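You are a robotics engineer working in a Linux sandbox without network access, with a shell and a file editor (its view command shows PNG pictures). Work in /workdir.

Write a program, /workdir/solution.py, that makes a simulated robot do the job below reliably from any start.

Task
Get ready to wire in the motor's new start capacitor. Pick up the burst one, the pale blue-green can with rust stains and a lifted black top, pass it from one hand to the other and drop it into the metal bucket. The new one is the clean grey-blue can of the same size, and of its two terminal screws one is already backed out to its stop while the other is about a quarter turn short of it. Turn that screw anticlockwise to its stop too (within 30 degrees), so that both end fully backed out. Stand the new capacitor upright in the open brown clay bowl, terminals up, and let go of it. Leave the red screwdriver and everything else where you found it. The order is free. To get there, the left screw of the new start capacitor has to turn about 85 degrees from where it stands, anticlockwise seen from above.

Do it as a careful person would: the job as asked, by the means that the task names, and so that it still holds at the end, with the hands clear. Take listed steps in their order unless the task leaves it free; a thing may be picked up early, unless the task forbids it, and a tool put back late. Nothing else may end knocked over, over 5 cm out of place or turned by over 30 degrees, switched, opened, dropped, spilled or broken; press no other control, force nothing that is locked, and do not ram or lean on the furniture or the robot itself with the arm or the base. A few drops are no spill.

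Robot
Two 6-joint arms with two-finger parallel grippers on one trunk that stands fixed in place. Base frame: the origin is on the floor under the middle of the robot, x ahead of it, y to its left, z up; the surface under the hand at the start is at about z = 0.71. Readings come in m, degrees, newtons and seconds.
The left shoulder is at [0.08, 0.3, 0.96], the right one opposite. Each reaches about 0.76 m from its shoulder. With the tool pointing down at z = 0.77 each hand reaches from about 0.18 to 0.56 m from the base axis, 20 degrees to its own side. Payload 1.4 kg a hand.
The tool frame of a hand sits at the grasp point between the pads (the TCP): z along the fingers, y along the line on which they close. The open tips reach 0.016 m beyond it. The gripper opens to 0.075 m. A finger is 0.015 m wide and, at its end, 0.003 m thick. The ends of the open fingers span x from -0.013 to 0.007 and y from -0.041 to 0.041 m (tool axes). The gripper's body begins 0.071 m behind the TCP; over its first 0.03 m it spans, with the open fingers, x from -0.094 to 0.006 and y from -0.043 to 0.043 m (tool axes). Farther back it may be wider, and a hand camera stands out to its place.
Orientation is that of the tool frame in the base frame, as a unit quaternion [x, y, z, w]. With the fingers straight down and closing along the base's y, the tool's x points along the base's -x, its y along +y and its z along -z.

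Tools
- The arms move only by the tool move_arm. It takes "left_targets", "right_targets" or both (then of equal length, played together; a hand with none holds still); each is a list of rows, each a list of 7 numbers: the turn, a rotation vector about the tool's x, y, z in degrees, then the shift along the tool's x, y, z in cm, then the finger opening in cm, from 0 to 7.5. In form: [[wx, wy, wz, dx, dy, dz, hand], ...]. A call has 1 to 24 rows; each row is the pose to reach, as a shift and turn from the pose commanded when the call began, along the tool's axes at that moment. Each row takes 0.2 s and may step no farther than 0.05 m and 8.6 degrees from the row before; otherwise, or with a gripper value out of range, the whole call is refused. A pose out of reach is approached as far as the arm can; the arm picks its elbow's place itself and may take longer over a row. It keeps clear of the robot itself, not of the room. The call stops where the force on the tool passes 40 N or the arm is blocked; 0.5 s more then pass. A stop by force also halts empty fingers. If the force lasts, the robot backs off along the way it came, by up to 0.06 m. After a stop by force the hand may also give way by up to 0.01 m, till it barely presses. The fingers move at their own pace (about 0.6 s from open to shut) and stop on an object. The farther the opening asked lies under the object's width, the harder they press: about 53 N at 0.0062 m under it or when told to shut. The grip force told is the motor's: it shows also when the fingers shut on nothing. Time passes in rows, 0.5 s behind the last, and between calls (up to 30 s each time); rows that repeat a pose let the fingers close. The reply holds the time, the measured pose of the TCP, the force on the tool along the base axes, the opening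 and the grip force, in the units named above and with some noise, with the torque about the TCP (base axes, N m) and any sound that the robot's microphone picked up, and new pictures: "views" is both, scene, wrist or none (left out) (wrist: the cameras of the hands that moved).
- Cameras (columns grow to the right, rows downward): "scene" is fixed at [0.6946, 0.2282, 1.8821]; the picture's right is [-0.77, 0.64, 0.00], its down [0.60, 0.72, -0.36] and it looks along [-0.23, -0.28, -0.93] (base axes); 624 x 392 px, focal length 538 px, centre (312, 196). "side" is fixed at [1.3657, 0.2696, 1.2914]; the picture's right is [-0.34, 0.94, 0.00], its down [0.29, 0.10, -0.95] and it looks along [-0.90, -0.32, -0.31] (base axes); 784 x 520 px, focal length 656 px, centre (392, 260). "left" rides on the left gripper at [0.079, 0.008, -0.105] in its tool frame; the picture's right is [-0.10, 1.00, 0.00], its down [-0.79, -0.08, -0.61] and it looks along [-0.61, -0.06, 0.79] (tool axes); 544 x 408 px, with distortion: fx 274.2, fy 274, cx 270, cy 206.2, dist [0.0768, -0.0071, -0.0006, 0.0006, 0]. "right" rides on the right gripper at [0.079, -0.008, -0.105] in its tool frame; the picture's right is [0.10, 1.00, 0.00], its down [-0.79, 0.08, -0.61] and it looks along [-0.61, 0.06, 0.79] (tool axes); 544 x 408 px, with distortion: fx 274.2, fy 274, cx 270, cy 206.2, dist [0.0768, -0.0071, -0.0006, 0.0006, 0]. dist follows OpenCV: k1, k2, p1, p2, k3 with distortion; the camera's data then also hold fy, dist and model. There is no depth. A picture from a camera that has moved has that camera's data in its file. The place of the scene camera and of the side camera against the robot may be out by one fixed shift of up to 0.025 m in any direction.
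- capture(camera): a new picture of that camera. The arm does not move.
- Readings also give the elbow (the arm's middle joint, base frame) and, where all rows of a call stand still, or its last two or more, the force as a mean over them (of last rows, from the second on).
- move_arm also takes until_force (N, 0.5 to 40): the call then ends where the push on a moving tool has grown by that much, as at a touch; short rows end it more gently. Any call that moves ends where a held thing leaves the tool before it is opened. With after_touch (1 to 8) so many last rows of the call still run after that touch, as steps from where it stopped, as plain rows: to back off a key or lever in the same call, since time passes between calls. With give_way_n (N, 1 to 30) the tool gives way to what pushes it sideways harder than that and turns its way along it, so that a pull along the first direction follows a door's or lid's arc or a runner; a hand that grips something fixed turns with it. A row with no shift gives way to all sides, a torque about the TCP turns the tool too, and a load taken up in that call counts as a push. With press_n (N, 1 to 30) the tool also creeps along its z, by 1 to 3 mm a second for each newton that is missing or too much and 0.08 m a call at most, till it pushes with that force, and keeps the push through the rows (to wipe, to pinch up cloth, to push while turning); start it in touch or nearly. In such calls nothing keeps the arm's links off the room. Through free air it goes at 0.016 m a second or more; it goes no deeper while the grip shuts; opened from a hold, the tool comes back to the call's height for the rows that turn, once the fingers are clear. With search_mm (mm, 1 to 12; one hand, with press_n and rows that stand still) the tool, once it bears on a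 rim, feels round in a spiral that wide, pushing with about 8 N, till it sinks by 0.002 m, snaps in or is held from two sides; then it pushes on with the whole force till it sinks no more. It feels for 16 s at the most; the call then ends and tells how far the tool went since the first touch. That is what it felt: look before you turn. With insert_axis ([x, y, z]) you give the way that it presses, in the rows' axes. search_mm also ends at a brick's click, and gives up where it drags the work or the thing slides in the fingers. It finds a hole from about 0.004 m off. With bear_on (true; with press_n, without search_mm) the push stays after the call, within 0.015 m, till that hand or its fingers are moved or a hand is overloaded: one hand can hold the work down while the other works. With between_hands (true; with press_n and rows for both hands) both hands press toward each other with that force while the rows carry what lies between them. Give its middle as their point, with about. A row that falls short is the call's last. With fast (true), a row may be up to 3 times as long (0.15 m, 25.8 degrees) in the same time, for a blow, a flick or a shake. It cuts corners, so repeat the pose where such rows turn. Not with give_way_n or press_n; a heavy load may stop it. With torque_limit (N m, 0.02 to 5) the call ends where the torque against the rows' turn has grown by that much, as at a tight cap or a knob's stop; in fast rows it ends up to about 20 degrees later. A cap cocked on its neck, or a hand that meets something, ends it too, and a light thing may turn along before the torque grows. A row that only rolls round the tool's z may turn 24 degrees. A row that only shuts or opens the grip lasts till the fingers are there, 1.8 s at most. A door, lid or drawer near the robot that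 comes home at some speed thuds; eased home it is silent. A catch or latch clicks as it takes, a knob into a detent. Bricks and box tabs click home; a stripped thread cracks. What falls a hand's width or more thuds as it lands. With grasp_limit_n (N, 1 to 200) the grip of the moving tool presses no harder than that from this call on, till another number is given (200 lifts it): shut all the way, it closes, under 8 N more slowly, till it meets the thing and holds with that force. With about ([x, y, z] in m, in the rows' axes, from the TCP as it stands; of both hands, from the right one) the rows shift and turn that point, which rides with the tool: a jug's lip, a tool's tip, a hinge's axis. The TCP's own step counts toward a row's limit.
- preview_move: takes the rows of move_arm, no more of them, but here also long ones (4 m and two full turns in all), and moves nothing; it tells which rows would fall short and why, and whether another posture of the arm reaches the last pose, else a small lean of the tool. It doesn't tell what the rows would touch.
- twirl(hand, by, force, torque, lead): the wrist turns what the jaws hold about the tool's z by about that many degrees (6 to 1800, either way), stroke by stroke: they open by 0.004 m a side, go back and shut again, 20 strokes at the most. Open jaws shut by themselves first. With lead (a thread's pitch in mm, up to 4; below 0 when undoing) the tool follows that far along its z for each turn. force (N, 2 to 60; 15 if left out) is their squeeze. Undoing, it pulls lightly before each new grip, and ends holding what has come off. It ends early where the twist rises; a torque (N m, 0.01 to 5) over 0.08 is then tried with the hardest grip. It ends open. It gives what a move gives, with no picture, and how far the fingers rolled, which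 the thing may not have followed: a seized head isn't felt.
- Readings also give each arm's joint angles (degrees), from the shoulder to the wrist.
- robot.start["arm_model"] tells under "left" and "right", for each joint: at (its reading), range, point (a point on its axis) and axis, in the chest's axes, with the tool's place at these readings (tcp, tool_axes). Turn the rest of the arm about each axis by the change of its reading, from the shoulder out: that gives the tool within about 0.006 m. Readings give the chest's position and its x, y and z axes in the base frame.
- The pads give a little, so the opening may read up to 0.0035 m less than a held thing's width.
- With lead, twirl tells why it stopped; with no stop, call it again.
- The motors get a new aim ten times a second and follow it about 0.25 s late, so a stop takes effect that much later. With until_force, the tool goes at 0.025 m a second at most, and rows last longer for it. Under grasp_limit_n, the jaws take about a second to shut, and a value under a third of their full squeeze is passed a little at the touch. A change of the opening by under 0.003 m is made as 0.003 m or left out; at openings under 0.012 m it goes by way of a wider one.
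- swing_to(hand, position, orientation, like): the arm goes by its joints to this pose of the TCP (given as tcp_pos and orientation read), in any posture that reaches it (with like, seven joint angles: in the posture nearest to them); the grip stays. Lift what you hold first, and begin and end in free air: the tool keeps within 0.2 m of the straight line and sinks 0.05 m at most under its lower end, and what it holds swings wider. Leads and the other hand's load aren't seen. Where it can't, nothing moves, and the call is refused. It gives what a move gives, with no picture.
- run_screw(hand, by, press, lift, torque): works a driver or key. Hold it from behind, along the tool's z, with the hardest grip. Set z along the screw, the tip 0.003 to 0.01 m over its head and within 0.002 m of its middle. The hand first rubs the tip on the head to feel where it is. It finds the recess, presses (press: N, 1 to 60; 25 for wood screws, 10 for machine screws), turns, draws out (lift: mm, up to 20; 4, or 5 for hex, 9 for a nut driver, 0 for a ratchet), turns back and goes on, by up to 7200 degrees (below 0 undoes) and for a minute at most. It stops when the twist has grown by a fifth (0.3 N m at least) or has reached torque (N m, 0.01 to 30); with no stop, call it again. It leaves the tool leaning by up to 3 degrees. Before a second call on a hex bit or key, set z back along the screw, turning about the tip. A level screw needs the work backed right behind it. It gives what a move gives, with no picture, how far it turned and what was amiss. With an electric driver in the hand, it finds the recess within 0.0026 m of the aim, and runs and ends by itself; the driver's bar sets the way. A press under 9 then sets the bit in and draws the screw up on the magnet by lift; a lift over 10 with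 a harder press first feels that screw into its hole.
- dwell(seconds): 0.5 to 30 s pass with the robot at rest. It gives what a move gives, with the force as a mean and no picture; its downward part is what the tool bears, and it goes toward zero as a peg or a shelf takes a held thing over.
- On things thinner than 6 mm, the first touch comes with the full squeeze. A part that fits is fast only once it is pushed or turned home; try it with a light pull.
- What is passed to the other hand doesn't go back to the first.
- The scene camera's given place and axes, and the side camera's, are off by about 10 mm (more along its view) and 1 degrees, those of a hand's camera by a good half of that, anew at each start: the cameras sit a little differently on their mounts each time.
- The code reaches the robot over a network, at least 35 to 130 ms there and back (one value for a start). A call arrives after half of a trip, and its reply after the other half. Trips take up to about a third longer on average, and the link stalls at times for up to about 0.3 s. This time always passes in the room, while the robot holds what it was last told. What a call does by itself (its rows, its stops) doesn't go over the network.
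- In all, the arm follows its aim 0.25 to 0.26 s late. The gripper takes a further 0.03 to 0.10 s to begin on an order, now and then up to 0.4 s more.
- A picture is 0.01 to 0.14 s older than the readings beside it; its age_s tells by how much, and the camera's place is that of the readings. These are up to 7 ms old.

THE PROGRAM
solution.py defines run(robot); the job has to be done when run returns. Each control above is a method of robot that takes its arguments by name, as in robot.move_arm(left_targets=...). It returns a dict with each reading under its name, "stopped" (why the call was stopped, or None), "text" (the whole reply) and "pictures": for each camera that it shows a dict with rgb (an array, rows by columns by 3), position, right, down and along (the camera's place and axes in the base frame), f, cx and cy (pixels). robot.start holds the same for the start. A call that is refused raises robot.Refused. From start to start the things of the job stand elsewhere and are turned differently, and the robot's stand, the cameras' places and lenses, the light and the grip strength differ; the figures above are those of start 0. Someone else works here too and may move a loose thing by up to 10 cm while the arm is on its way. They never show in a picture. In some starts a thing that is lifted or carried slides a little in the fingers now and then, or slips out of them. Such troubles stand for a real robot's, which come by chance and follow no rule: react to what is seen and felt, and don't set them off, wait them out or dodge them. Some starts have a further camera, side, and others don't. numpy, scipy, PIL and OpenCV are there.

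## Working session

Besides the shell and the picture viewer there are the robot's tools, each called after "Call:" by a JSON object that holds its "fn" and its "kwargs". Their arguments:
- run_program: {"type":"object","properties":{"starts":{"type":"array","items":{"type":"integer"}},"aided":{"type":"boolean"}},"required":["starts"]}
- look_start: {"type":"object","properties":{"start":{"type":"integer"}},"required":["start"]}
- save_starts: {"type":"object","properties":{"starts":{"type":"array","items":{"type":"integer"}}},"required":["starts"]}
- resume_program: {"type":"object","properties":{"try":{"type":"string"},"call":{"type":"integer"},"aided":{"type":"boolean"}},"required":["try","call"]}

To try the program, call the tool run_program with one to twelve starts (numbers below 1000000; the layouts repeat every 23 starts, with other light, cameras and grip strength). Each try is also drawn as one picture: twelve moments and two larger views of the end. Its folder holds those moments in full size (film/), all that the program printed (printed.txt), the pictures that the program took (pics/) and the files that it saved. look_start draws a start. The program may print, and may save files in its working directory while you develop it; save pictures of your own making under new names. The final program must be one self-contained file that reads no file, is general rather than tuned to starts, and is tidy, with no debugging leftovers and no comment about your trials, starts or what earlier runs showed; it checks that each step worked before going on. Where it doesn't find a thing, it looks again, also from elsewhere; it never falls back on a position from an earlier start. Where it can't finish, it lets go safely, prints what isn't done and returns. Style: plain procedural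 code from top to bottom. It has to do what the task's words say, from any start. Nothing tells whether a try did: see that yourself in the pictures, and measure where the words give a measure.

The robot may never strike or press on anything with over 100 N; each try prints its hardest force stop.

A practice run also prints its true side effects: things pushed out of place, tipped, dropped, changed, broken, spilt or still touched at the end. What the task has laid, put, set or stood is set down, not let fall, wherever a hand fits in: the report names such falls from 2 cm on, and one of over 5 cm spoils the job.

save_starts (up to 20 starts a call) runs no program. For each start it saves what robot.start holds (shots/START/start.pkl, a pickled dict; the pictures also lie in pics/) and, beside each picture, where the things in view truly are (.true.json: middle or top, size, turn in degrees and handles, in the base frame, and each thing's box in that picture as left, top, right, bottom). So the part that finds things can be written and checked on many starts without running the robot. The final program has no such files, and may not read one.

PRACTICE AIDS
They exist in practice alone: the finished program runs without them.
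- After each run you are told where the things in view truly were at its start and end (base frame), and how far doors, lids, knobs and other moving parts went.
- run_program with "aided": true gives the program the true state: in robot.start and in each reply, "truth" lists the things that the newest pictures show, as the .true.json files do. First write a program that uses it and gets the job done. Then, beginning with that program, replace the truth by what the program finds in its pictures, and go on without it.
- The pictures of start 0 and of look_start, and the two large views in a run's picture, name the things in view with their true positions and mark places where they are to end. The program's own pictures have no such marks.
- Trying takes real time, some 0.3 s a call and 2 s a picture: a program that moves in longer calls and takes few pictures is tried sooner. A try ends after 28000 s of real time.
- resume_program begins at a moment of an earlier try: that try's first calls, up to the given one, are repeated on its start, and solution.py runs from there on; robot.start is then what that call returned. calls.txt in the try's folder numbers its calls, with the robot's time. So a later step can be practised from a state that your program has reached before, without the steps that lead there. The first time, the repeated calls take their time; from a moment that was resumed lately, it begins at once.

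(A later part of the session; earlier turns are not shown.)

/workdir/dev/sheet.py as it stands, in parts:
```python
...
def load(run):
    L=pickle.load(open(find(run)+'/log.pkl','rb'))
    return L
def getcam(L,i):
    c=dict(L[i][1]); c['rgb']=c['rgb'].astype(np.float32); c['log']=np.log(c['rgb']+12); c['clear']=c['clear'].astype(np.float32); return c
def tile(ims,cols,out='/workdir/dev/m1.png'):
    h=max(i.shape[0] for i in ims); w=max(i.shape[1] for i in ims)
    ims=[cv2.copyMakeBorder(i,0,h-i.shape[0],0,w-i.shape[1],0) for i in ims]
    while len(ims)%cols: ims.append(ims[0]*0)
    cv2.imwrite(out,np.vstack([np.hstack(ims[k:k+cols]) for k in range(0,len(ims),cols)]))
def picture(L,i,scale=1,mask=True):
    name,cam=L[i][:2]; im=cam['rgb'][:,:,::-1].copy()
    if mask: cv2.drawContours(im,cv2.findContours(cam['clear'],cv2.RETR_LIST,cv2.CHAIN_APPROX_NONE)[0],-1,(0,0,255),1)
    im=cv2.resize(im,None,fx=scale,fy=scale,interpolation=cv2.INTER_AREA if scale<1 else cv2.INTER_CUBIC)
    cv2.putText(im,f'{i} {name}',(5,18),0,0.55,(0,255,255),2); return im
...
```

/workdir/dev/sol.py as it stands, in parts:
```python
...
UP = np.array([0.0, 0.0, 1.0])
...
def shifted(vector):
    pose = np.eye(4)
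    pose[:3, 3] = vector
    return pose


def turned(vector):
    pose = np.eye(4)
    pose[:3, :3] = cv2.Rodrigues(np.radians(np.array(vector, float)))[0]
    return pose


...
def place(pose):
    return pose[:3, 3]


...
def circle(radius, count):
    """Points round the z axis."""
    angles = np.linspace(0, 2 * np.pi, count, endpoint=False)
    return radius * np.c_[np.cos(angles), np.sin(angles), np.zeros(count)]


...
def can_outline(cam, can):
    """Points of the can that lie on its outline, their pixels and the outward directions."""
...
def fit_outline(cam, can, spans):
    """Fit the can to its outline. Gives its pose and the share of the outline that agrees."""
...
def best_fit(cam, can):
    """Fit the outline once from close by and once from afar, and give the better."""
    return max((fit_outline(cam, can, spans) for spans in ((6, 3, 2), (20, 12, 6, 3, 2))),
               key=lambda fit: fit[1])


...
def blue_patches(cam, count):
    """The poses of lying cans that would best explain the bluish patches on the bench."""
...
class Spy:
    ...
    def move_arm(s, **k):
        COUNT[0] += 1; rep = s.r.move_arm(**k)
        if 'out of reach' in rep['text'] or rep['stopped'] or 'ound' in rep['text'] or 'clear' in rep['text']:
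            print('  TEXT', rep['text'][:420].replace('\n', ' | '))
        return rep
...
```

```bash
cd /workdir; cut -c1-200 runs/012_start1/printed.txt | sed -n '/Done: the new capacitor.s left/,$p' | head -120;  grep "  TEXT" runs/012_start1/printed.txt | head -3; python3 dev/sheet.py 012 4 0.6 12 14 15 16 17 19 20 22 31 32 37 38 39 48 58 59 60 61 62 63
```

```text
Done: the new capacitor's left screw is backed out
  view 60 scene (call 170)
    survey bowl 0.6512 [ 0.7741 -0.1537  0.786 ]
  171 t243.4 r travel<find_can p [ 0.347 -0.199  0.85 ] err [ 0.  1. -1.] [-0.3  0.5 -0.5] F [3.0, 0.5, -0.3] o 0.0747 q [ 19.  10. 123.  32.  90.  -0.]
  view 61 right (call 172)
    outline new [ 0.3762 -0.1902  0.735 ] [ 0.3639 -0.1972  0.7347] 1.0
    label 0.9012 71 0.0508
    identify new 0.3631 0.0057 True
    found new [ 0.3642 -0.1974  0.7326] [0.8412 0.5407 0.0083] [-0.0027 -0.0111  0.9999]
  173 t245.7 r set_grip<pick_up p [ 0.347 -0.199  0.85 ] err [ 0.  1. -1.] [-0.3  0.5 -0.5] F [3.6, 0.9, 0.9] o 0.0747 q [ 19.  10. 123.  32.  90.  -0.]
  174 t249.4 r travel<pick_up p [ 0.414 -0.165  0.827] err [0. 1. 3.] [-0.3 -0.6  0.7] F [-6.1, -3.2, 0.6] o 0.0747 q [23. 58. 58. 81. 93. -9.]
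  view 62 right (call 175)
    outline new [ 0.3642 -0.1974  0.735 ] [ 0.3579 -0.1986  0.7359] 1.0
    label 0.9101 70 0.0452
    identify new 0.3018 0.003 True
  176 t251.1 r reach<pick_up p [ 0.397 -0.173  0.779] err [ 0.  0. -1.] [-0.5  0.3  0.3] F [3.8, 0.9, 0.2] o 0.0747 q [23. 59. 70. 70. 93. -9.]
  view 63 right (call 177)
    outline new [ 0.3585 -0.1981  0.7336] [ 0.3592 -0.199   0.7351] 0.9394
    label 0.9107 77 0.0547
    identify new 0.2977 -0.0022 True
  178 t252.9 r reach<pick_up p [ 0.389 -0.178  0.743] err [3. 4. 5.] [-0.3 -0.6 -0.1] F [-0.1, 1.9, 1.2] o 0.0747 q [ 23.  60.  76.  62.  93. -10.]
  179 t254.1 r reach<pick_up p [ 0.385 -0.182  0.737] err [2. 4. 4.] [-0.5 -0.7 -0. ] F [0.3, 0.4, 0.9] o 0.0747 q [ 23.  60.  77.  60.  93. -10.]
  180 t256.1 r set_grip<close_on p [ 0.386 -0.182  0.736] err [3. 3. 4.] [-0.2 -0.9  0. ] F [-2.5, -1.1, 2.2] o 0.0494 q [ 23.  60.  77.  60.  93. -10.]
  181 t257.5 r rise<pick_up p [ 0.384 -0.184  0.779] err [  1.   2. -12.] [-0.4 -0.   0.1] F [-4.4, -0.3, -3.1] o 0.0494 q [ 22.  55.  76.  67.  93. -10.]
  view 64 right (call 182)
    label 0.9148 66 0.0849
    held right 0.8841 [ 0.0294 -0.0002  0.0128] [-0.9556  0.0109 -0.2946] [0.0289 0.     0.0121] [-0.9527  0.     -0.3039]
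  view 65 scene (call 183)
    survey bowl 0.6449 [ 0.7742 -0.1538  0.786 ]
  185 t265.0 r travel<stand_new_can p [ 0.759 -0.156  0.882] err [-12.  -1. -25.] [ 0.   4.5 -0.2] F [-9.4, -1.2, -1.3] o 0.0494 q [12. 66. 51. -5. 90.  0.]
  view 66 right (call 186)
    label 0.9302 66 0.067
    held right 0.8857 [ 0.0293 -0.0002  0.0128] [-0.9542  0.0105 -0.299 ] [ 0.0294 -0.0002  0.0128] [-0.9556  0.0109 -0.2946]
  187 t266.4 r reach<stand_new_can p [ 0.761 -0.157  0.867] err [-10.  -2. -21.] [ 0.1  4.1 -0.1] F [-6.3, -0.8, 1.2] o 0.0494 q [12. 68. 51. -7. 90.  0.]
  188 t267.7 r reach<stand_new_can p [ 0.77  -0.155  0.884] err [-10.  -2. -25.] [ 0.1  4.4 -0.1] F [-7.6, -1.0, -0.7] o 0.0494 q [ 12.  68.  50. -10.  90.   1.]
  189 t268.9 r reach<stand_new_can p [ 0.772 -0.154  0.889] err [ -9.  -1. -23.] [ 0.1  4.1 -0.1] F [-8.1, -2.4, -2.4] o 0.0494 q [ 12.  68.  49. -10.  90.   1.]
  190 t270.1 r reach<stand_new_can p [ 0.772 -0.154  0.889] err [ -8.  -1. -21.] [ 0.1  3.8 -0.1] F [0.3, -0.4, -1.0] o 0.0494 q [ 12.  68.  49. -10.  90.   1.]
  view 67 right (call 191)
    label 0.8884 66 0.068
    held right 0.662 [ 0.0293 -0.0002  0.0128] [-0.9541  0.0103 -0.2993] [ 0.0293 -0.0002  0.0128] [-0.9542  0.0105 -0.299 ]
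  view 68 scene (call 192)
    stayed bowl 0.3294 [-0.0115  0.0047  0.    ]
stand_new_can: the bowl isn't where it was
  193 t271.7 r rise<recover p [ 0.773 -0.154  0.878] err [ -7.  -1. -12.] [ 0.1  3.1 -0.2] F [0.2, 0.6, -0.3] o 0.0494 q [ 12.  69.  50. -12.  90.   1.]
  view 69 scene (call 194)
    survey bowl 0.4225 [ 0.9498 -0.1715  0.786 ]
  195 t277.0 r travel<lay_down p [ 0.425 -0.183  0.774] err [10. -1.  1.] [-0.2 -2.   0.2] F [0.6, -0.4, -0.8] o 0.0494 q [17. 62. 62. 71. 90.  3.]
  TEXT clock: 279.0 | left_tcp_pos: [0.2426, 0.4609, 1.0608] | left_orientation: [-0.371, 0.903, 0.083, 0.201] | left_wrist_force: [0.6, -0.5, -0.5] | left_torque: [0.0, 0.04, 0.04] | left_opening: 0.
  196 t279.0 r lower<lay_down p [ 0.425 -0.183  0.749] err [ 9. -1.  0.] [-0.3 -2.3  0.2] F [-1.3, -0.1, -0.2] o 0.0494 q [18. 65. 63. 67. 90.  4.]
  TEXT clock: 280.0 | left_tcp_pos: [0.2426, 0.4609, 1.0608] | left_orientation: [-0.371, 0.903, 0.083, 0.201] | left_wrist_force: [0.2, 0.6, -0.2] | left_torque: [0.0, 0.03, -0.01] | left_opening: 0.
  197 t280.0 r lower<lay_down p [ 0.429 -0.181  0.746] err [13.  1.  0.] [-0.4 -3.5  0.2] F [-1.4, -0.8, -1.6] o 0.0494 q [18. 65. 63. 66. 90.  4.]
  198 t282.0 r set_grip<let_go p [ 0.425 -0.182  0.748] err [9. 0. 2.] [-0.3 -2.3  0.2] F [0.2, -0.1, -0.2] o 0.0624 q [18. 65. 63. 67. 90.  4.]
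  199 t283.8 r lay_down<stand_new_can p [ 0.441 -0.177  0.816] err [ 6. -1.  3.] [-0.2 -1.9  0.2] F [5.5, 0.8, -1.7] o 0.0624 q [18. 64. 48. 83. 90.  4.]
  200 t285.7 r set_grip<lay_down p [ 0.441 -0.177  0.816] err [ 6. -1.  2.] [-0.2 -1.9  0.2] F [0.0, -1.5, 0.2] o 0.075 q [18. 64. 48. 83. 90.  4.]
  201 t289.6 r travel<find_can p [ 0.37  -0.201  0.849] err [ 5. -2. -2.] [ 0.2 -1.4  0.6] F [4.6, 0.2, -0.3] o 0.075 q [ 18.  13. 120.  30.  90.   0.]
  view 70 right (call 202)
    outline new [ 0.3941 -0.1897  0.735 ] [ 0.4022 -0.1859  0.7354] 1.0
    label 0.9572 75 0.0562
    identify new 0.3562 0.0003 True
    found new [ 0.4027 -0.1857  0.7336] [0.9642 0.2651 0.0045] [-0.0002 -0.0162  0.9999]
stand_new_can: the bowl is out of reach
  203 t292.0 r set_grip<recover p [ 0.369 -0.201  0.849] err [ 5. -2. -2.] [ 0.2 -1.4  0.6] F [3.9, 0.5, -0.5] o 0.075 q [ 18.  13. 120.  30.  90.   0.]
  204 t293.6 r recover<attempt p [ 0.348 -0.207  0.903] err [-2. -3. -6.] [ 0.2 -0.9  0.4] F [-0.4, -1.2, -2.1] o 0.075 q [ 18.   4. 117.  43.  90.  -0.]
  205 t295.3 r set_grip<recover p [ 0.348 -0.207  0.903] err [-2. -3. -6.] [ 0.2 -0.9  0.4] F [-0.1, -0.7, -2.3] o 0.075 q [ 18.   4. 117.  43.  90.  -0.]
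  206 t298.0 r travel<park p [ 0.302 -0.422  0.895] err [ 2. -2. -5.] [-0.9 -1.4  0.1] F [-5.7, 4.1, -1.0] o 0.075 q [-27.  11. 112.  56.  89.  -2.]
  view 71 scene (call 207)
    survey bowl 0.65 [ 0.774  -0.1537  0.786 ]
  208 t301.0 r travel<find_can p [ 0.378 -0.197  0.856] err [ 4. -2.  5.] [-0.5 -2.   0.2] F [0.9, -0.9, 1.4] o 0.075 q [ 18.  14. 118.  31.  89.  -0.]
  view 72 right (call 209)
    outline new [ 0.4027 -0.1857  0.735 ] [ 0.4027 -0.1867  0.7348] 0.9917
    label 0.962 77 0.0525
    identify new 0.3469 0.0064 True
    found new [ 0.403  -0.1865  0.7331] [0.9645 0.2639 0.005 ] [-0.0018 -0.0124  0.9999]
  210 t303.2 r set_grip<pick_up p [ 0.378 -0.198  0.855] err [ 4. -2.  4.] [-0.2 -2.   0.2] F [0.4, -0.8, 1.8] o 0.075 q [ 18.  14. 118.  31.  90.  -0.]
  211 t306.9 r travel<pick_up p [ 0.455 -0.174  0.834] err [ 4. -0.  7.] [-0.2 -2.3 -0.3] F [-4.7, -1.3, 0.7] o 0.075 q [17. 60. 51. 79. 89.  2.]
  view 73 right (call 212)
    outline new [ 0.403  -0.1865  0.735 ] [ 0.3979 -0.1902  0.7365] 1.0
    label 0.8801 60 0.0647
    identify new 0.2931 -0.0003 True
  213 t308.7 r reach<pick_up p [ 0.444 -0.179  0.787] err [6. 1. 5.] [-0.2 -2.2 -0.4] F [-6.3, -1.7, 1.5] o 0.075 q [17. 60. 62. 69. 89.  2.]
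  214 t309.8 r reach<pick_up p [ 0.438 -0.18   0.782] err [7. 1. 5.] [-0.4 -2.2 -0.4] F [-5.0, -1.7, 0.5] o 0.075 q [17. 61. 61. 70. 89.  2.]
  view 74 right (call 215)
    outline new [ 0.3987 -0.1899  0.7339] [ 0.3979 -0.1899  0.7353] 0.9381
    label 0.8873 74 0.0562
    identify new 0.2712 -0.0047 True
  216 t311.5 r reach<pick_up p [ 0.439 -0.18   0.746] err [10.  2.  8.] [-0.2 -2.6 -0.1] F [0.2, 0.6, 2.1] o 0.075 q [17. 62. 67. 60. 89.  2.]
  217 t312.7 r reach<pick_up p [ 0.428 -0.181  0.736] err [10.  3.  7.] [-0.1 -2.8 -0.4] F [-7.3, -2.3, 2.5] o 0.075 q [17. 63. 68. 61. 90.  2.]
  218 t314.6 r set_grip<close_on p [ 0.428 -0.182  0.736] err [10.  1.  7.] [-0.2 -2.6  0.1] F [1.1, 0.5, 0.9] o 0.0494 q [17. 64. 68. 61. 90.  2.]
  219 t316.2 r rise<pick_up p [ 0.423 -0.184  0.78 ] err [  5.  -0. -11.] [-0.2 -1.5  0.1] F [-1.3, -0.6, -3.7] o 0.0494 q [17. 58. 67. 68. 90.  2.]
  view 75 right (call 220)
    label 0.9157 61 0.0775
    held right 0.9296 [0.0287 0.0002 0.0092] [-0.9794 -0.0001 -0.2019] [0.0291 0.     0.0089] [-0.9781  0.     -0.2081]
  view 76 scene (call 221)
    survey bowl 0.6557 [ 0.7741 -0.1533  0.786 ]
  222 t321.3 r travel<stand_new_can p [ 0.768 -0.155  0.903] err [-3. -1. -3.] [-0.3  1.8  0.4] F [1.3, 0.4, -0.1] o 0.0494 q [ 12.  64.  56. -17.  90.   0.]
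  view 77 right (call 223)
    label 0.9172 64 0.0677
    held right 0.8611 [0.0286 0.0002 0.0093] [-0.9786 -0.0001 -0.2059] [0.0287 0.0002 0.0092] [-0.9794 -0.0001 -0.2019]
  224 t322.8 r reach<stand_new_can p [ 0.767 -0.156  0.881] err [-4. -1. -4.] [-0.1  1.7  0.5] F [-1.4, -0.6, -0.2] o 0.0494 q [ 11.  66.  58. -20.  90.   0.]
  225 t324.0 r reach<stand_new_can p [ 0.769 -0.155  0.88 ] err [ -5.  -3. -10.] [-0.3  2.4  0.4] F [-2.8, -1.2, -0.4] o 0.0494 q [ 12.  67.  58. -22.  90.  -0.]
  226 t325.1 r reach<stand_new_can p [ 0.77  -0.155  0.882] err [ -6.  -4. -14.] [-0.1  2.8  0.4] F [-8.4, -2.0, 0.8] o 0.0494 q [ 12.  67.  57. -22.  90.  -0.]
  227 t326.3 r reach<stand_new_can p [ 0.771 -0.155  0.884] err [ -6.  -5. -14.] [-0.1  2.9  0.3] F [-6.1, -1.2, -1.4] o 0.0494 q [ 12.  67.  57. -22.  90.  -0.]
  view 78 right (call 228)
    label 0.9275 64 0.0647
    held right 0.9143 [0.0286 0.0002 0.0093] [-0.9786  0.0001 -0.2058] [0.0286 0.0002 0.0093] [-0.9786 -0.0001 -0.2059]
  view 79 scene (call 229)
    stayed bowl 0.3251 [-0.0112  0.0047  0.    ]
stand_new_can: the bowl isn't where it was
  230 t327.7 r rise<recover p [ 0.772 -0.155  0.874] err [ -5.  -4. -11.] [-0.   2.7  0.3] F [-7.9, -0.6, -0.4] o 0.0494 q [ 12.  68.  57. -23.  90.  -0.]
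  view 80 scene (call 231)
    survey bowl 0.4239 [ 0.9499 -0.1716  0.786 ]
  232 t333.0 r travel<lay_down p [ 0.426 -0.183  0.775] err [12. -0.  1.] [-0.5 -3.3  0.3] F [0.0, -1.4, -0.2] o 0.0494 q [18. 55. 74. 60. 91.  3.]
  TEXT clock: 334.7 | left_tcp_pos: [0.2426, 0.4609, 1.0608] | left_orientation: [-0.371, 0.903, 0.083, 0.201] | left_wrist_force: [0.2, -0.4, 0.0] | left_torque: [0.03, 0.06, 0.04] | left_opening: 0.
  233 t334.7 r lower<lay_down p [ 0.428 -0.182  0.758] err [14.  0.  0.] [-0.6 -3.5  0.4] F [1.7, 0.1, -2.3] o 0.0494 q [18. 57. 74. 57. 91.  3.]
  TEXT clock: 335.7 | left_tcp_pos: [0.2426, 0.4608, 1.0608] | left_orientation: [-0.371, 0.903, 0.083, 0.201] | left_wrist_force: [0.5, -1.2, 0.4] | left_torque: [0.03, 0.01, 0.01] | left_opening: 0.
  234 t335.7 r lower<lay_down p [ 0.43  -0.181  0.757] err [16.  1.  0.] [-0.5 -4.1  0.4] F [-3.6, -1.9, -0.4] o 0.0494 q [18. 57. 74. 57. 91.  3.]
stand_new_can: the can didn't come to rest at the height that it should
  235 t337.1 r rise<recover p [ 0.422 -0.185  0.787] err [  8.  -2. -13.] [-0.5 -2.4  0.4] F [-0.9, -1.0, -3.5] o 0.0494 q [18. 53. 74. 62. 91.  3.]
  view 81 scene (call 236)
    survey bowl 0.6481 [ 0.774  -0.1538  0.786 ]
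  TEXT clock: 131.9 | left_tcp_pos: [0.2428, 0.4609, 1.0608] | left_orientation: [-0.371, 0.903, 0.084, 0.2] | left_wrist_force: [0.8, 0.1, 0.1] | left_torque: [-0.03, -0.01, 0.0] | left_opening: 0.075 | left_finger_force: 0.1 | left_joint angles: [-40.7, -16.8, 0.0, 101.0, 70.7, 91.8, 3.6] | left_elbow: [0.0169, 0.263, 1.2129] | right_tcp_pos: [0.3859, -0.1899, 0.7347] | right_orientation: [-0.128, 0.987, 0.01, 0.092] | right_wrist_force: [0.4,
  TEXT clock: 189.3 | left_tcp_pos: [0.2427, 0.4609, 1.0608] | left_orientation: [-0.371, 0.903, 0.084, 0.2] | left_wrist_force: [0.0, -0.5, -0.1] | left_torque: [0.01, 0.04, -0.03] | left_opening: 0.075 | left_finger_force: 0.1 | left_joint angles: [-40.7, -16.8, 0.0, 101.0, 70.7, 91.8, 3.6] | left_elbow: [0.0169, 0.263, 1.2129] | right_tcp_pos: [0.3849, -0.1864, 0.7413] | right_orientation: [-0.139, 0.971, -0.156, 0.113] | right_wrist_force: [
  TEXT clock: 279.0 | left_tcp_pos: [0.2426, 0.4609, 1.0608] | left_orientation: [-0.371, 0.903, 0.083, 0.201] | left_wrist_force: [0.6, -0.5, -0.5] | left_torque: [0.0, 0.04, 0.04] | left_opening: 0.075 | left_finger_force: 0.0 | left_joint angles: [-40.8, -16.8, 0.0, 101.0, 70.7, 91.8, 3.6] | left_elbow: [0.0169, 0.263, 1.2129] | right_tcp_pos: [0.4251, -0.1826, 0.7486] | right_orientation: [-0.121, 0.984, -0.025, -0.129] | right_wrist_force: 
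```

View /workdir/dev/m1.png

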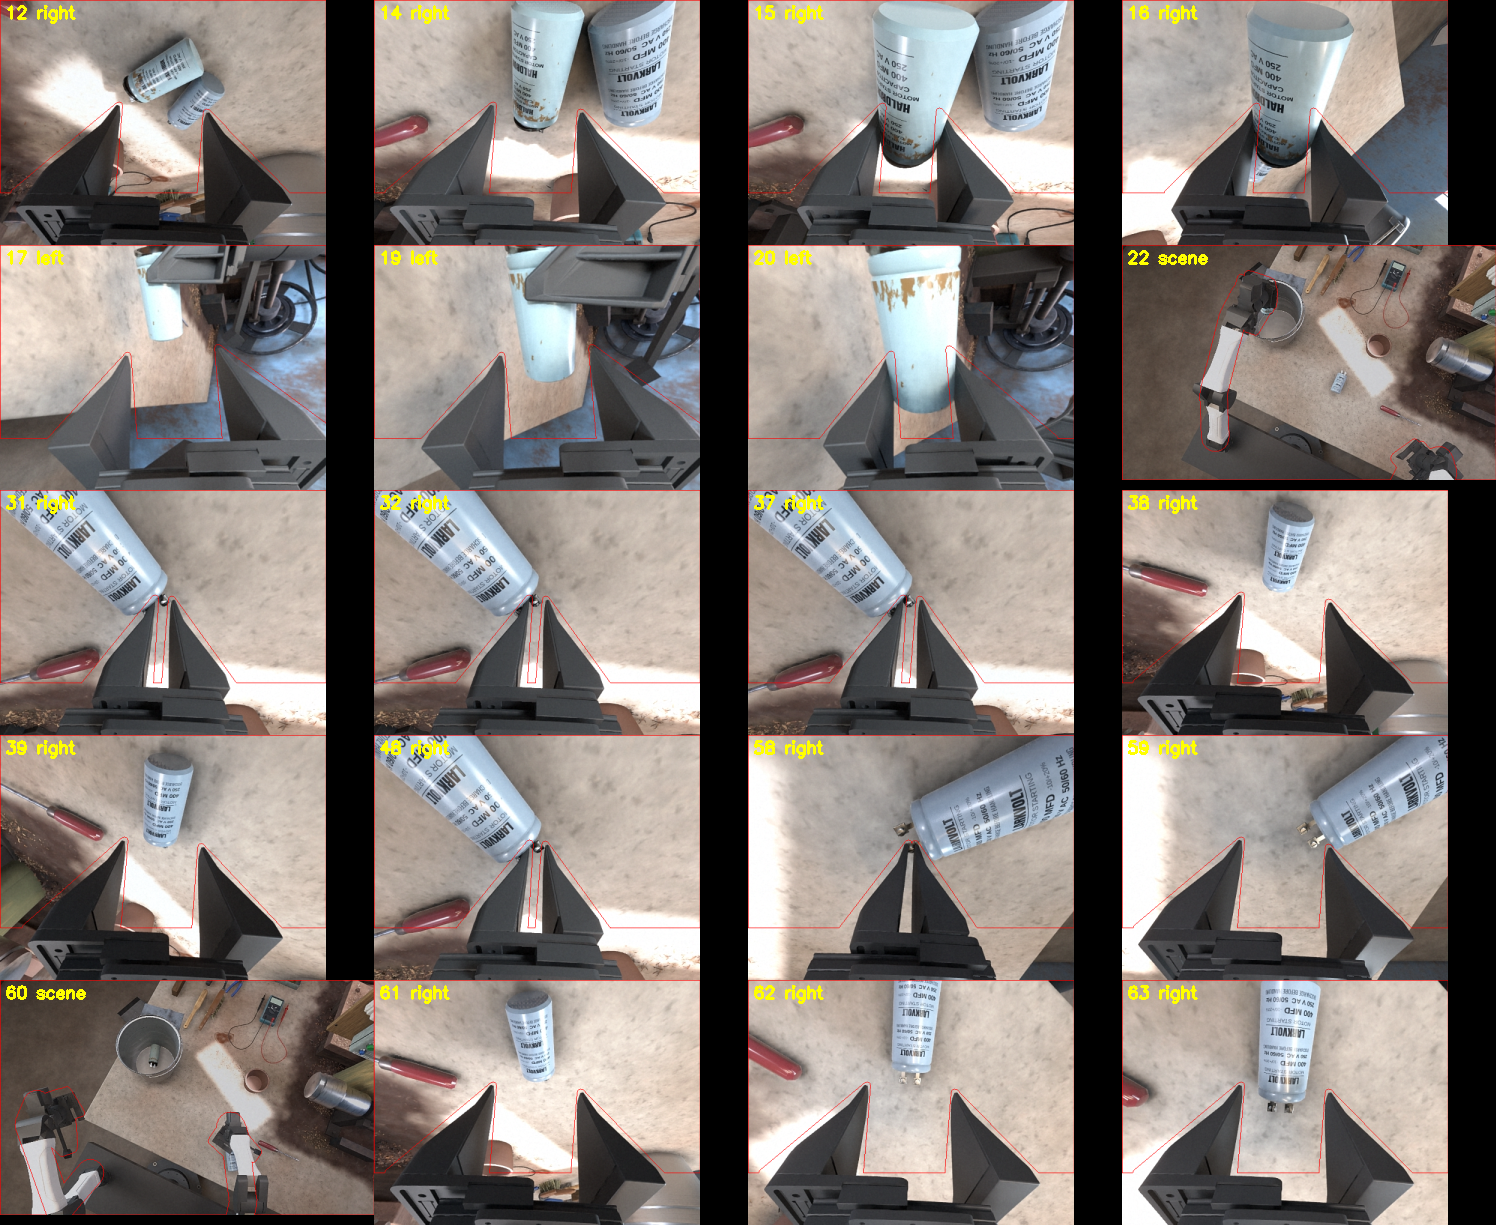

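```bash
cd /workdir; cp solution.py /tmp/keep.py; cat > solution.py <<'E'
import numpy as np
def run(robot):
    print(robot.start['text'])
    for rows in ([[0,0,0,0,0,0,0]]*3, [[0,0,0,0,0,0,0]]*3, [[0,0,0,-2,0,0,0]]*3,[[0,0,0,2,0,0,0]]*3,[[0,0,0,0,0,0,0]]*3):
        r=robot.move_arm(right_targets=rows); t=r['text']
        print(r['clock'],r['right_tcp_pos'],r['right_orientation'],r['right_wrist_force'],r['right_joint angles'], t[t.index('chest'):] if 'chest' in t else t[-400:])
    print(robot.preview_move(right_targets=[[0,0,0,0,0,0,0]]))
E
python3 dev/sheet.py 012 2 1.1 65 68 69 79
```

```text
(no output)
```

Call:
{"fn": "resume_program", "kwargs": {"try": "012_start1", "call": 185}}

```text
start 1: the program ran to its end; ended at 271 s after 6 calls; force stops 0; side effects: cap new is still touched; picture: runs/013_start1/film.png
truly, at the start (base frame, m): burst start capacitor middle [0.511, -0.19, 0.735], turned -90.0 degrees; metal bucket middle [0.654, 0.366, 0.841], turned 28.0 degrees; left screw of the new start capacitor middle [0.583, -0.04, 0.737], turned to 1110.0 degrees (shut 0.0, open 1200.0); new start capacitor middle [0.529, -0.05, 0.735], turned -90.0 degrees; clay bowl middle [0.775, -0.154, 0.748], turned -62.0 degrees; red screwdriver middle [0.502, -0.397, 0.723], turned -90.0 degrees; metal bucket handle middle [0.697, 0.284, 0.946], turned to 93.0 degrees (shut 93.0, open -93.0); right screw of the new start capacitor middle [0.583, -0.059, 0.737], turned to 1200.0 degrees (shut 0.0, open 1200.0)
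truly, at the end (base frame, m): burst start capacitor middle [0.679, 0.382, 0.739], turned -72.0 degrees; metal bucket middle [0.652, 0.366, 0.841], turned 28.0 degrees; left screw of the new start capacitor middle [0.761, -0.147, 0.911], turned to 1200.0 degrees (shut 0.0, open 1200.0); new start capacitor middle [0.761, -0.156, 0.857], turned -78.0 degrees; clay bowl middle [0.775, -0.154, 0.748], turned -62.0 degrees; right screw of the new start capacitor middle [0.765, -0.166, 0.91], turned to 1200.0 degrees (shut 0.0, open 1200.0); red test lead middle [1.032, -0.173, 0.715]; black test lead middle [1.032, -0.007, 0.715]; red screwdriver middle [0.502, -0.397, 0.723], turned -90.0 degrees; blue reset button middle [0.891, -0.396, 1.137], slid to -0.0 (shut 0.0, open 0.006); green start button middle [0.891, -0.396, 1.18], slid to -0.0 (shut 0.0, open 0.006); metal bucket handle middle [0.695, 0.284, 0.946], turned to 93.0 degrees (shut 93.0, open -93.0)
truly, parts that move: left screw of the new start capacitor turns from 0 (shut) to 1200 (open) degrees: 1110 at the start, 1109.7 to 1200 on the way, 1200 at the end; metal bucket handle turns from 93 (shut) to -93 (open) degrees: 93 at the start, 93 to 93 on the way, 93 at the end; right screw of the new start capacitor turns from 0 (shut) to 1200 (open) degrees: 1200 at the start, 1200 to 1200 on the way, 1200 at the end; blue reset button slides from 0 (shut) to 6 (open) mm: -0 at the start, -0 to -0 on the way, -0 at the end; green start button slides from 0 (shut) to 6 (open) mm: -0 at the start, -0 to -0 on the way, -0 at the end
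clock: 265.0
left_tcp_pos: [0.2428, 0.4608, 1.0608]
left_orientation: [-0.371, 0.903, 0.083, 0.201]
left_wrist_force: [0.2, -0.3, -0.2]
left_torque: [-0.04, 0.0, 0.0]
left_opening: 0.075
left_finger_force: 0.1
left_joint angles: [-40.8, -16.8, 0.0, 101.0, 70.7, 91.8, 3.6]
left_elbow: [0.017, 0.263, 1.213]
right_tcp_pos: [0.7587, -0.1559, 0.8821]
right_orientation: [-0.08, 0.823, 0.059, 0.559]
right_wrist_force: [-7.9, -1.8, -0.8]
right_torque: [0.02, 0.07, 0.04]
right_opening: 0.0494
right_finger_force: 49.9
right_joint angles: [11.6, 65.7, 0.0, 51.1, -5.2, 90.0, 0.5]
right_elbow: [0.3149, -0.2469, 1.0681]
right joints allow a turn about the tool's z of: [110.0, -120.0]
chest position: [0.0002, 0.0, 0.9601]
chest axes: [[1.0, 0.0, -0.0001], [0.0, 1.0, 0.0], [0.0001, 0.0, 1.0]]
266.1 [0.7587, -0.1559, 0.8822] [-0.08, 0.823, 0.059, 0.559] [-8.2, -2.4, -0.5] [11.6, 65.7, 0.0, 51.0, -5.2, 90.0, 0.5] chest position: [0.0002, 0.0, 0.9601]
chest axes: [[1.0, 0.0, -0.0001], [0.0, 1.0, 0.0], [0.0001, 0.0, 1.0]]
267.3 [0.7588, -0.1559, 0.8822] [-0.08, 0.823, 0.059, 0.559] [-9.1, -1.8, -1.3] [11.6, 65.8, 0.0, 51.0, -5.2, 90.0, 0.5] chest position: [0.0002, 0.0, 0.9601]
chest axes: [[1.0, 0.0, -0.0001], [0.0, 1.0, 0.0], [0.0001, 0.0, 1.0]]
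268.5 [0.7674, -0.1547, 0.9082] [-0.079, 0.817, 0.061, 0.568] [-11.9, -2.3, -1.1] [11.6, 66.5, 0.0, 44.7, -0.8, 90.0, 0.6] chest position: [0.0002, 0.0, 0.9601]
chest axes: [[1.0, 0.0, 0.0], [0.0, 1.0, 0.0], [0.0, 0.0, 1.0]]
269.7 [0.7619, -0.1568, 0.883] [-0.079, 0.822, 0.059, 0.561] [1.3, 0.5, -2.2] [11.5, 66.5, 0.0, 49.6, -4.7, 90.0, 0.5] chest position: [0.0002, 0.0, 0.9601]
chest axes: [[1.0, 0.0, -0.0001], [0.0, 1.0, 0.0], [0.0001, 0.0, 1.0]]
270.8 [0.7619, -0.1568, 0.8829] [-0.079, 0.822, 0.059, 0.561] [1.4, 0.1, -1.2] [11.5, 66.5, 0.0, 49.6, -4.7, 90.0, 0.5] chest position: [0.0002, 0.0, 0.9601]
chest axes: [[1.0, 0.0, -0.0001], [0.0, 1.0, 0.0], [0.0001, 0.0, 1.0]]
{'stopped': None, 'text': 'every row is in reach', 'every row is in reach': '', 'pictures': {}}
```

View /workdir/dev/m1.png

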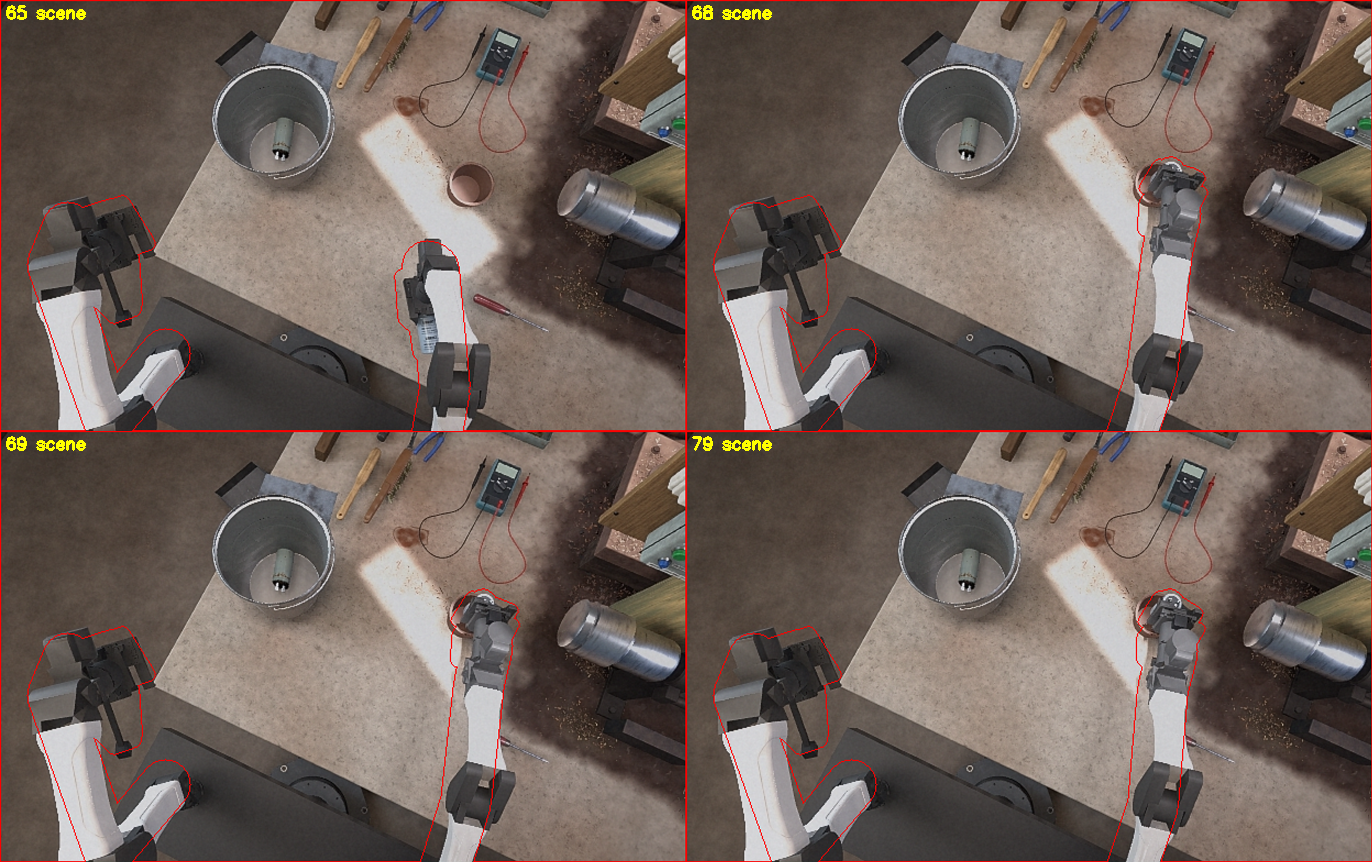

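```bash
cd /workdir; cp /tmp/keep.py solution.py; cd dev; cat > ov.py <<'E'
from sol import *
from sheet import *
def draw(im,cam,can,col,k=1):
    p=can_outline(cam,can)[1]
    for q in p: cv2.circle(im,tuple((q*k+(k-1)/2).round().astype(int)),1,col,-1)
    return im
def jobat(L,i):
    job=dict(L[i][2]); 
    class F:
        def capture(s,camera): raise
    return job
E
python3 - <<'E'
from ov import *
L=load('012'); ims=[picture(L,i,0.87) for i in (0,3,5)]
cam=getcam(L,38); g=shifted([0.3848,-0.1886,0.735])@turned(UP*15)
im=picture(L,38); draw(im,cam,g,(0,0,255))
for spans in ((6,3,2),(20,12,6,3,2),(20,12,12,6,6,3,2),(12,12,6,6,3,2),(12,8,6,4,3,2,2)):
    c,s=fit_outline(cam,g,spans); print(spans,place(c),c[:3,0],s)
draw(im,cam,best_fit(cam,g)[0],(0,255,0)); ims.append(im)
for p in blue_patches(cam,3):
    c,s=best_fit(cam,p); print(place(p),place(c),s)
ims+=[picture(L,i) for i in (1,4)]
tile(ims,3)
E
```

```text
(6, 3, 2) [ 0.3846 -0.1912  0.7341] [ 0.9712  0.2348 -0.0396] 0.5583333333333333
(20, 12, 6, 3, 2) [ 0.3815 -0.1918  0.7315] [ 0.9542  0.2372 -0.1825] 0.675
(20, 12, 12, 6, 6, 3, 2) [ 0.3816 -0.1918  0.7315] [ 0.9537  0.2392 -0.1823] 0.7
(12, 12, 6, 6, 3, 2) [ 0.3811 -0.192   0.7324] [ 0.9537  0.238  -0.1841] 0.675
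(12, 8, 6, 4, 3, 2, 2) [ 0.377  -0.1929  0.7333] [ 0.9647  0.2402 -0.1081] 0.8
[ 0.376 -0.196  0.735] [ 0.373  -0.194   0.7343] 0.9916666666666667
[ 0.42  -0.184  0.735] [ 0.4168 -0.1833  0.7316] 0.4083333333333333
[ 0.332 -0.208  0.735] [ 0.3392 -0.2019  0.7342] 0.7777777777777778
```

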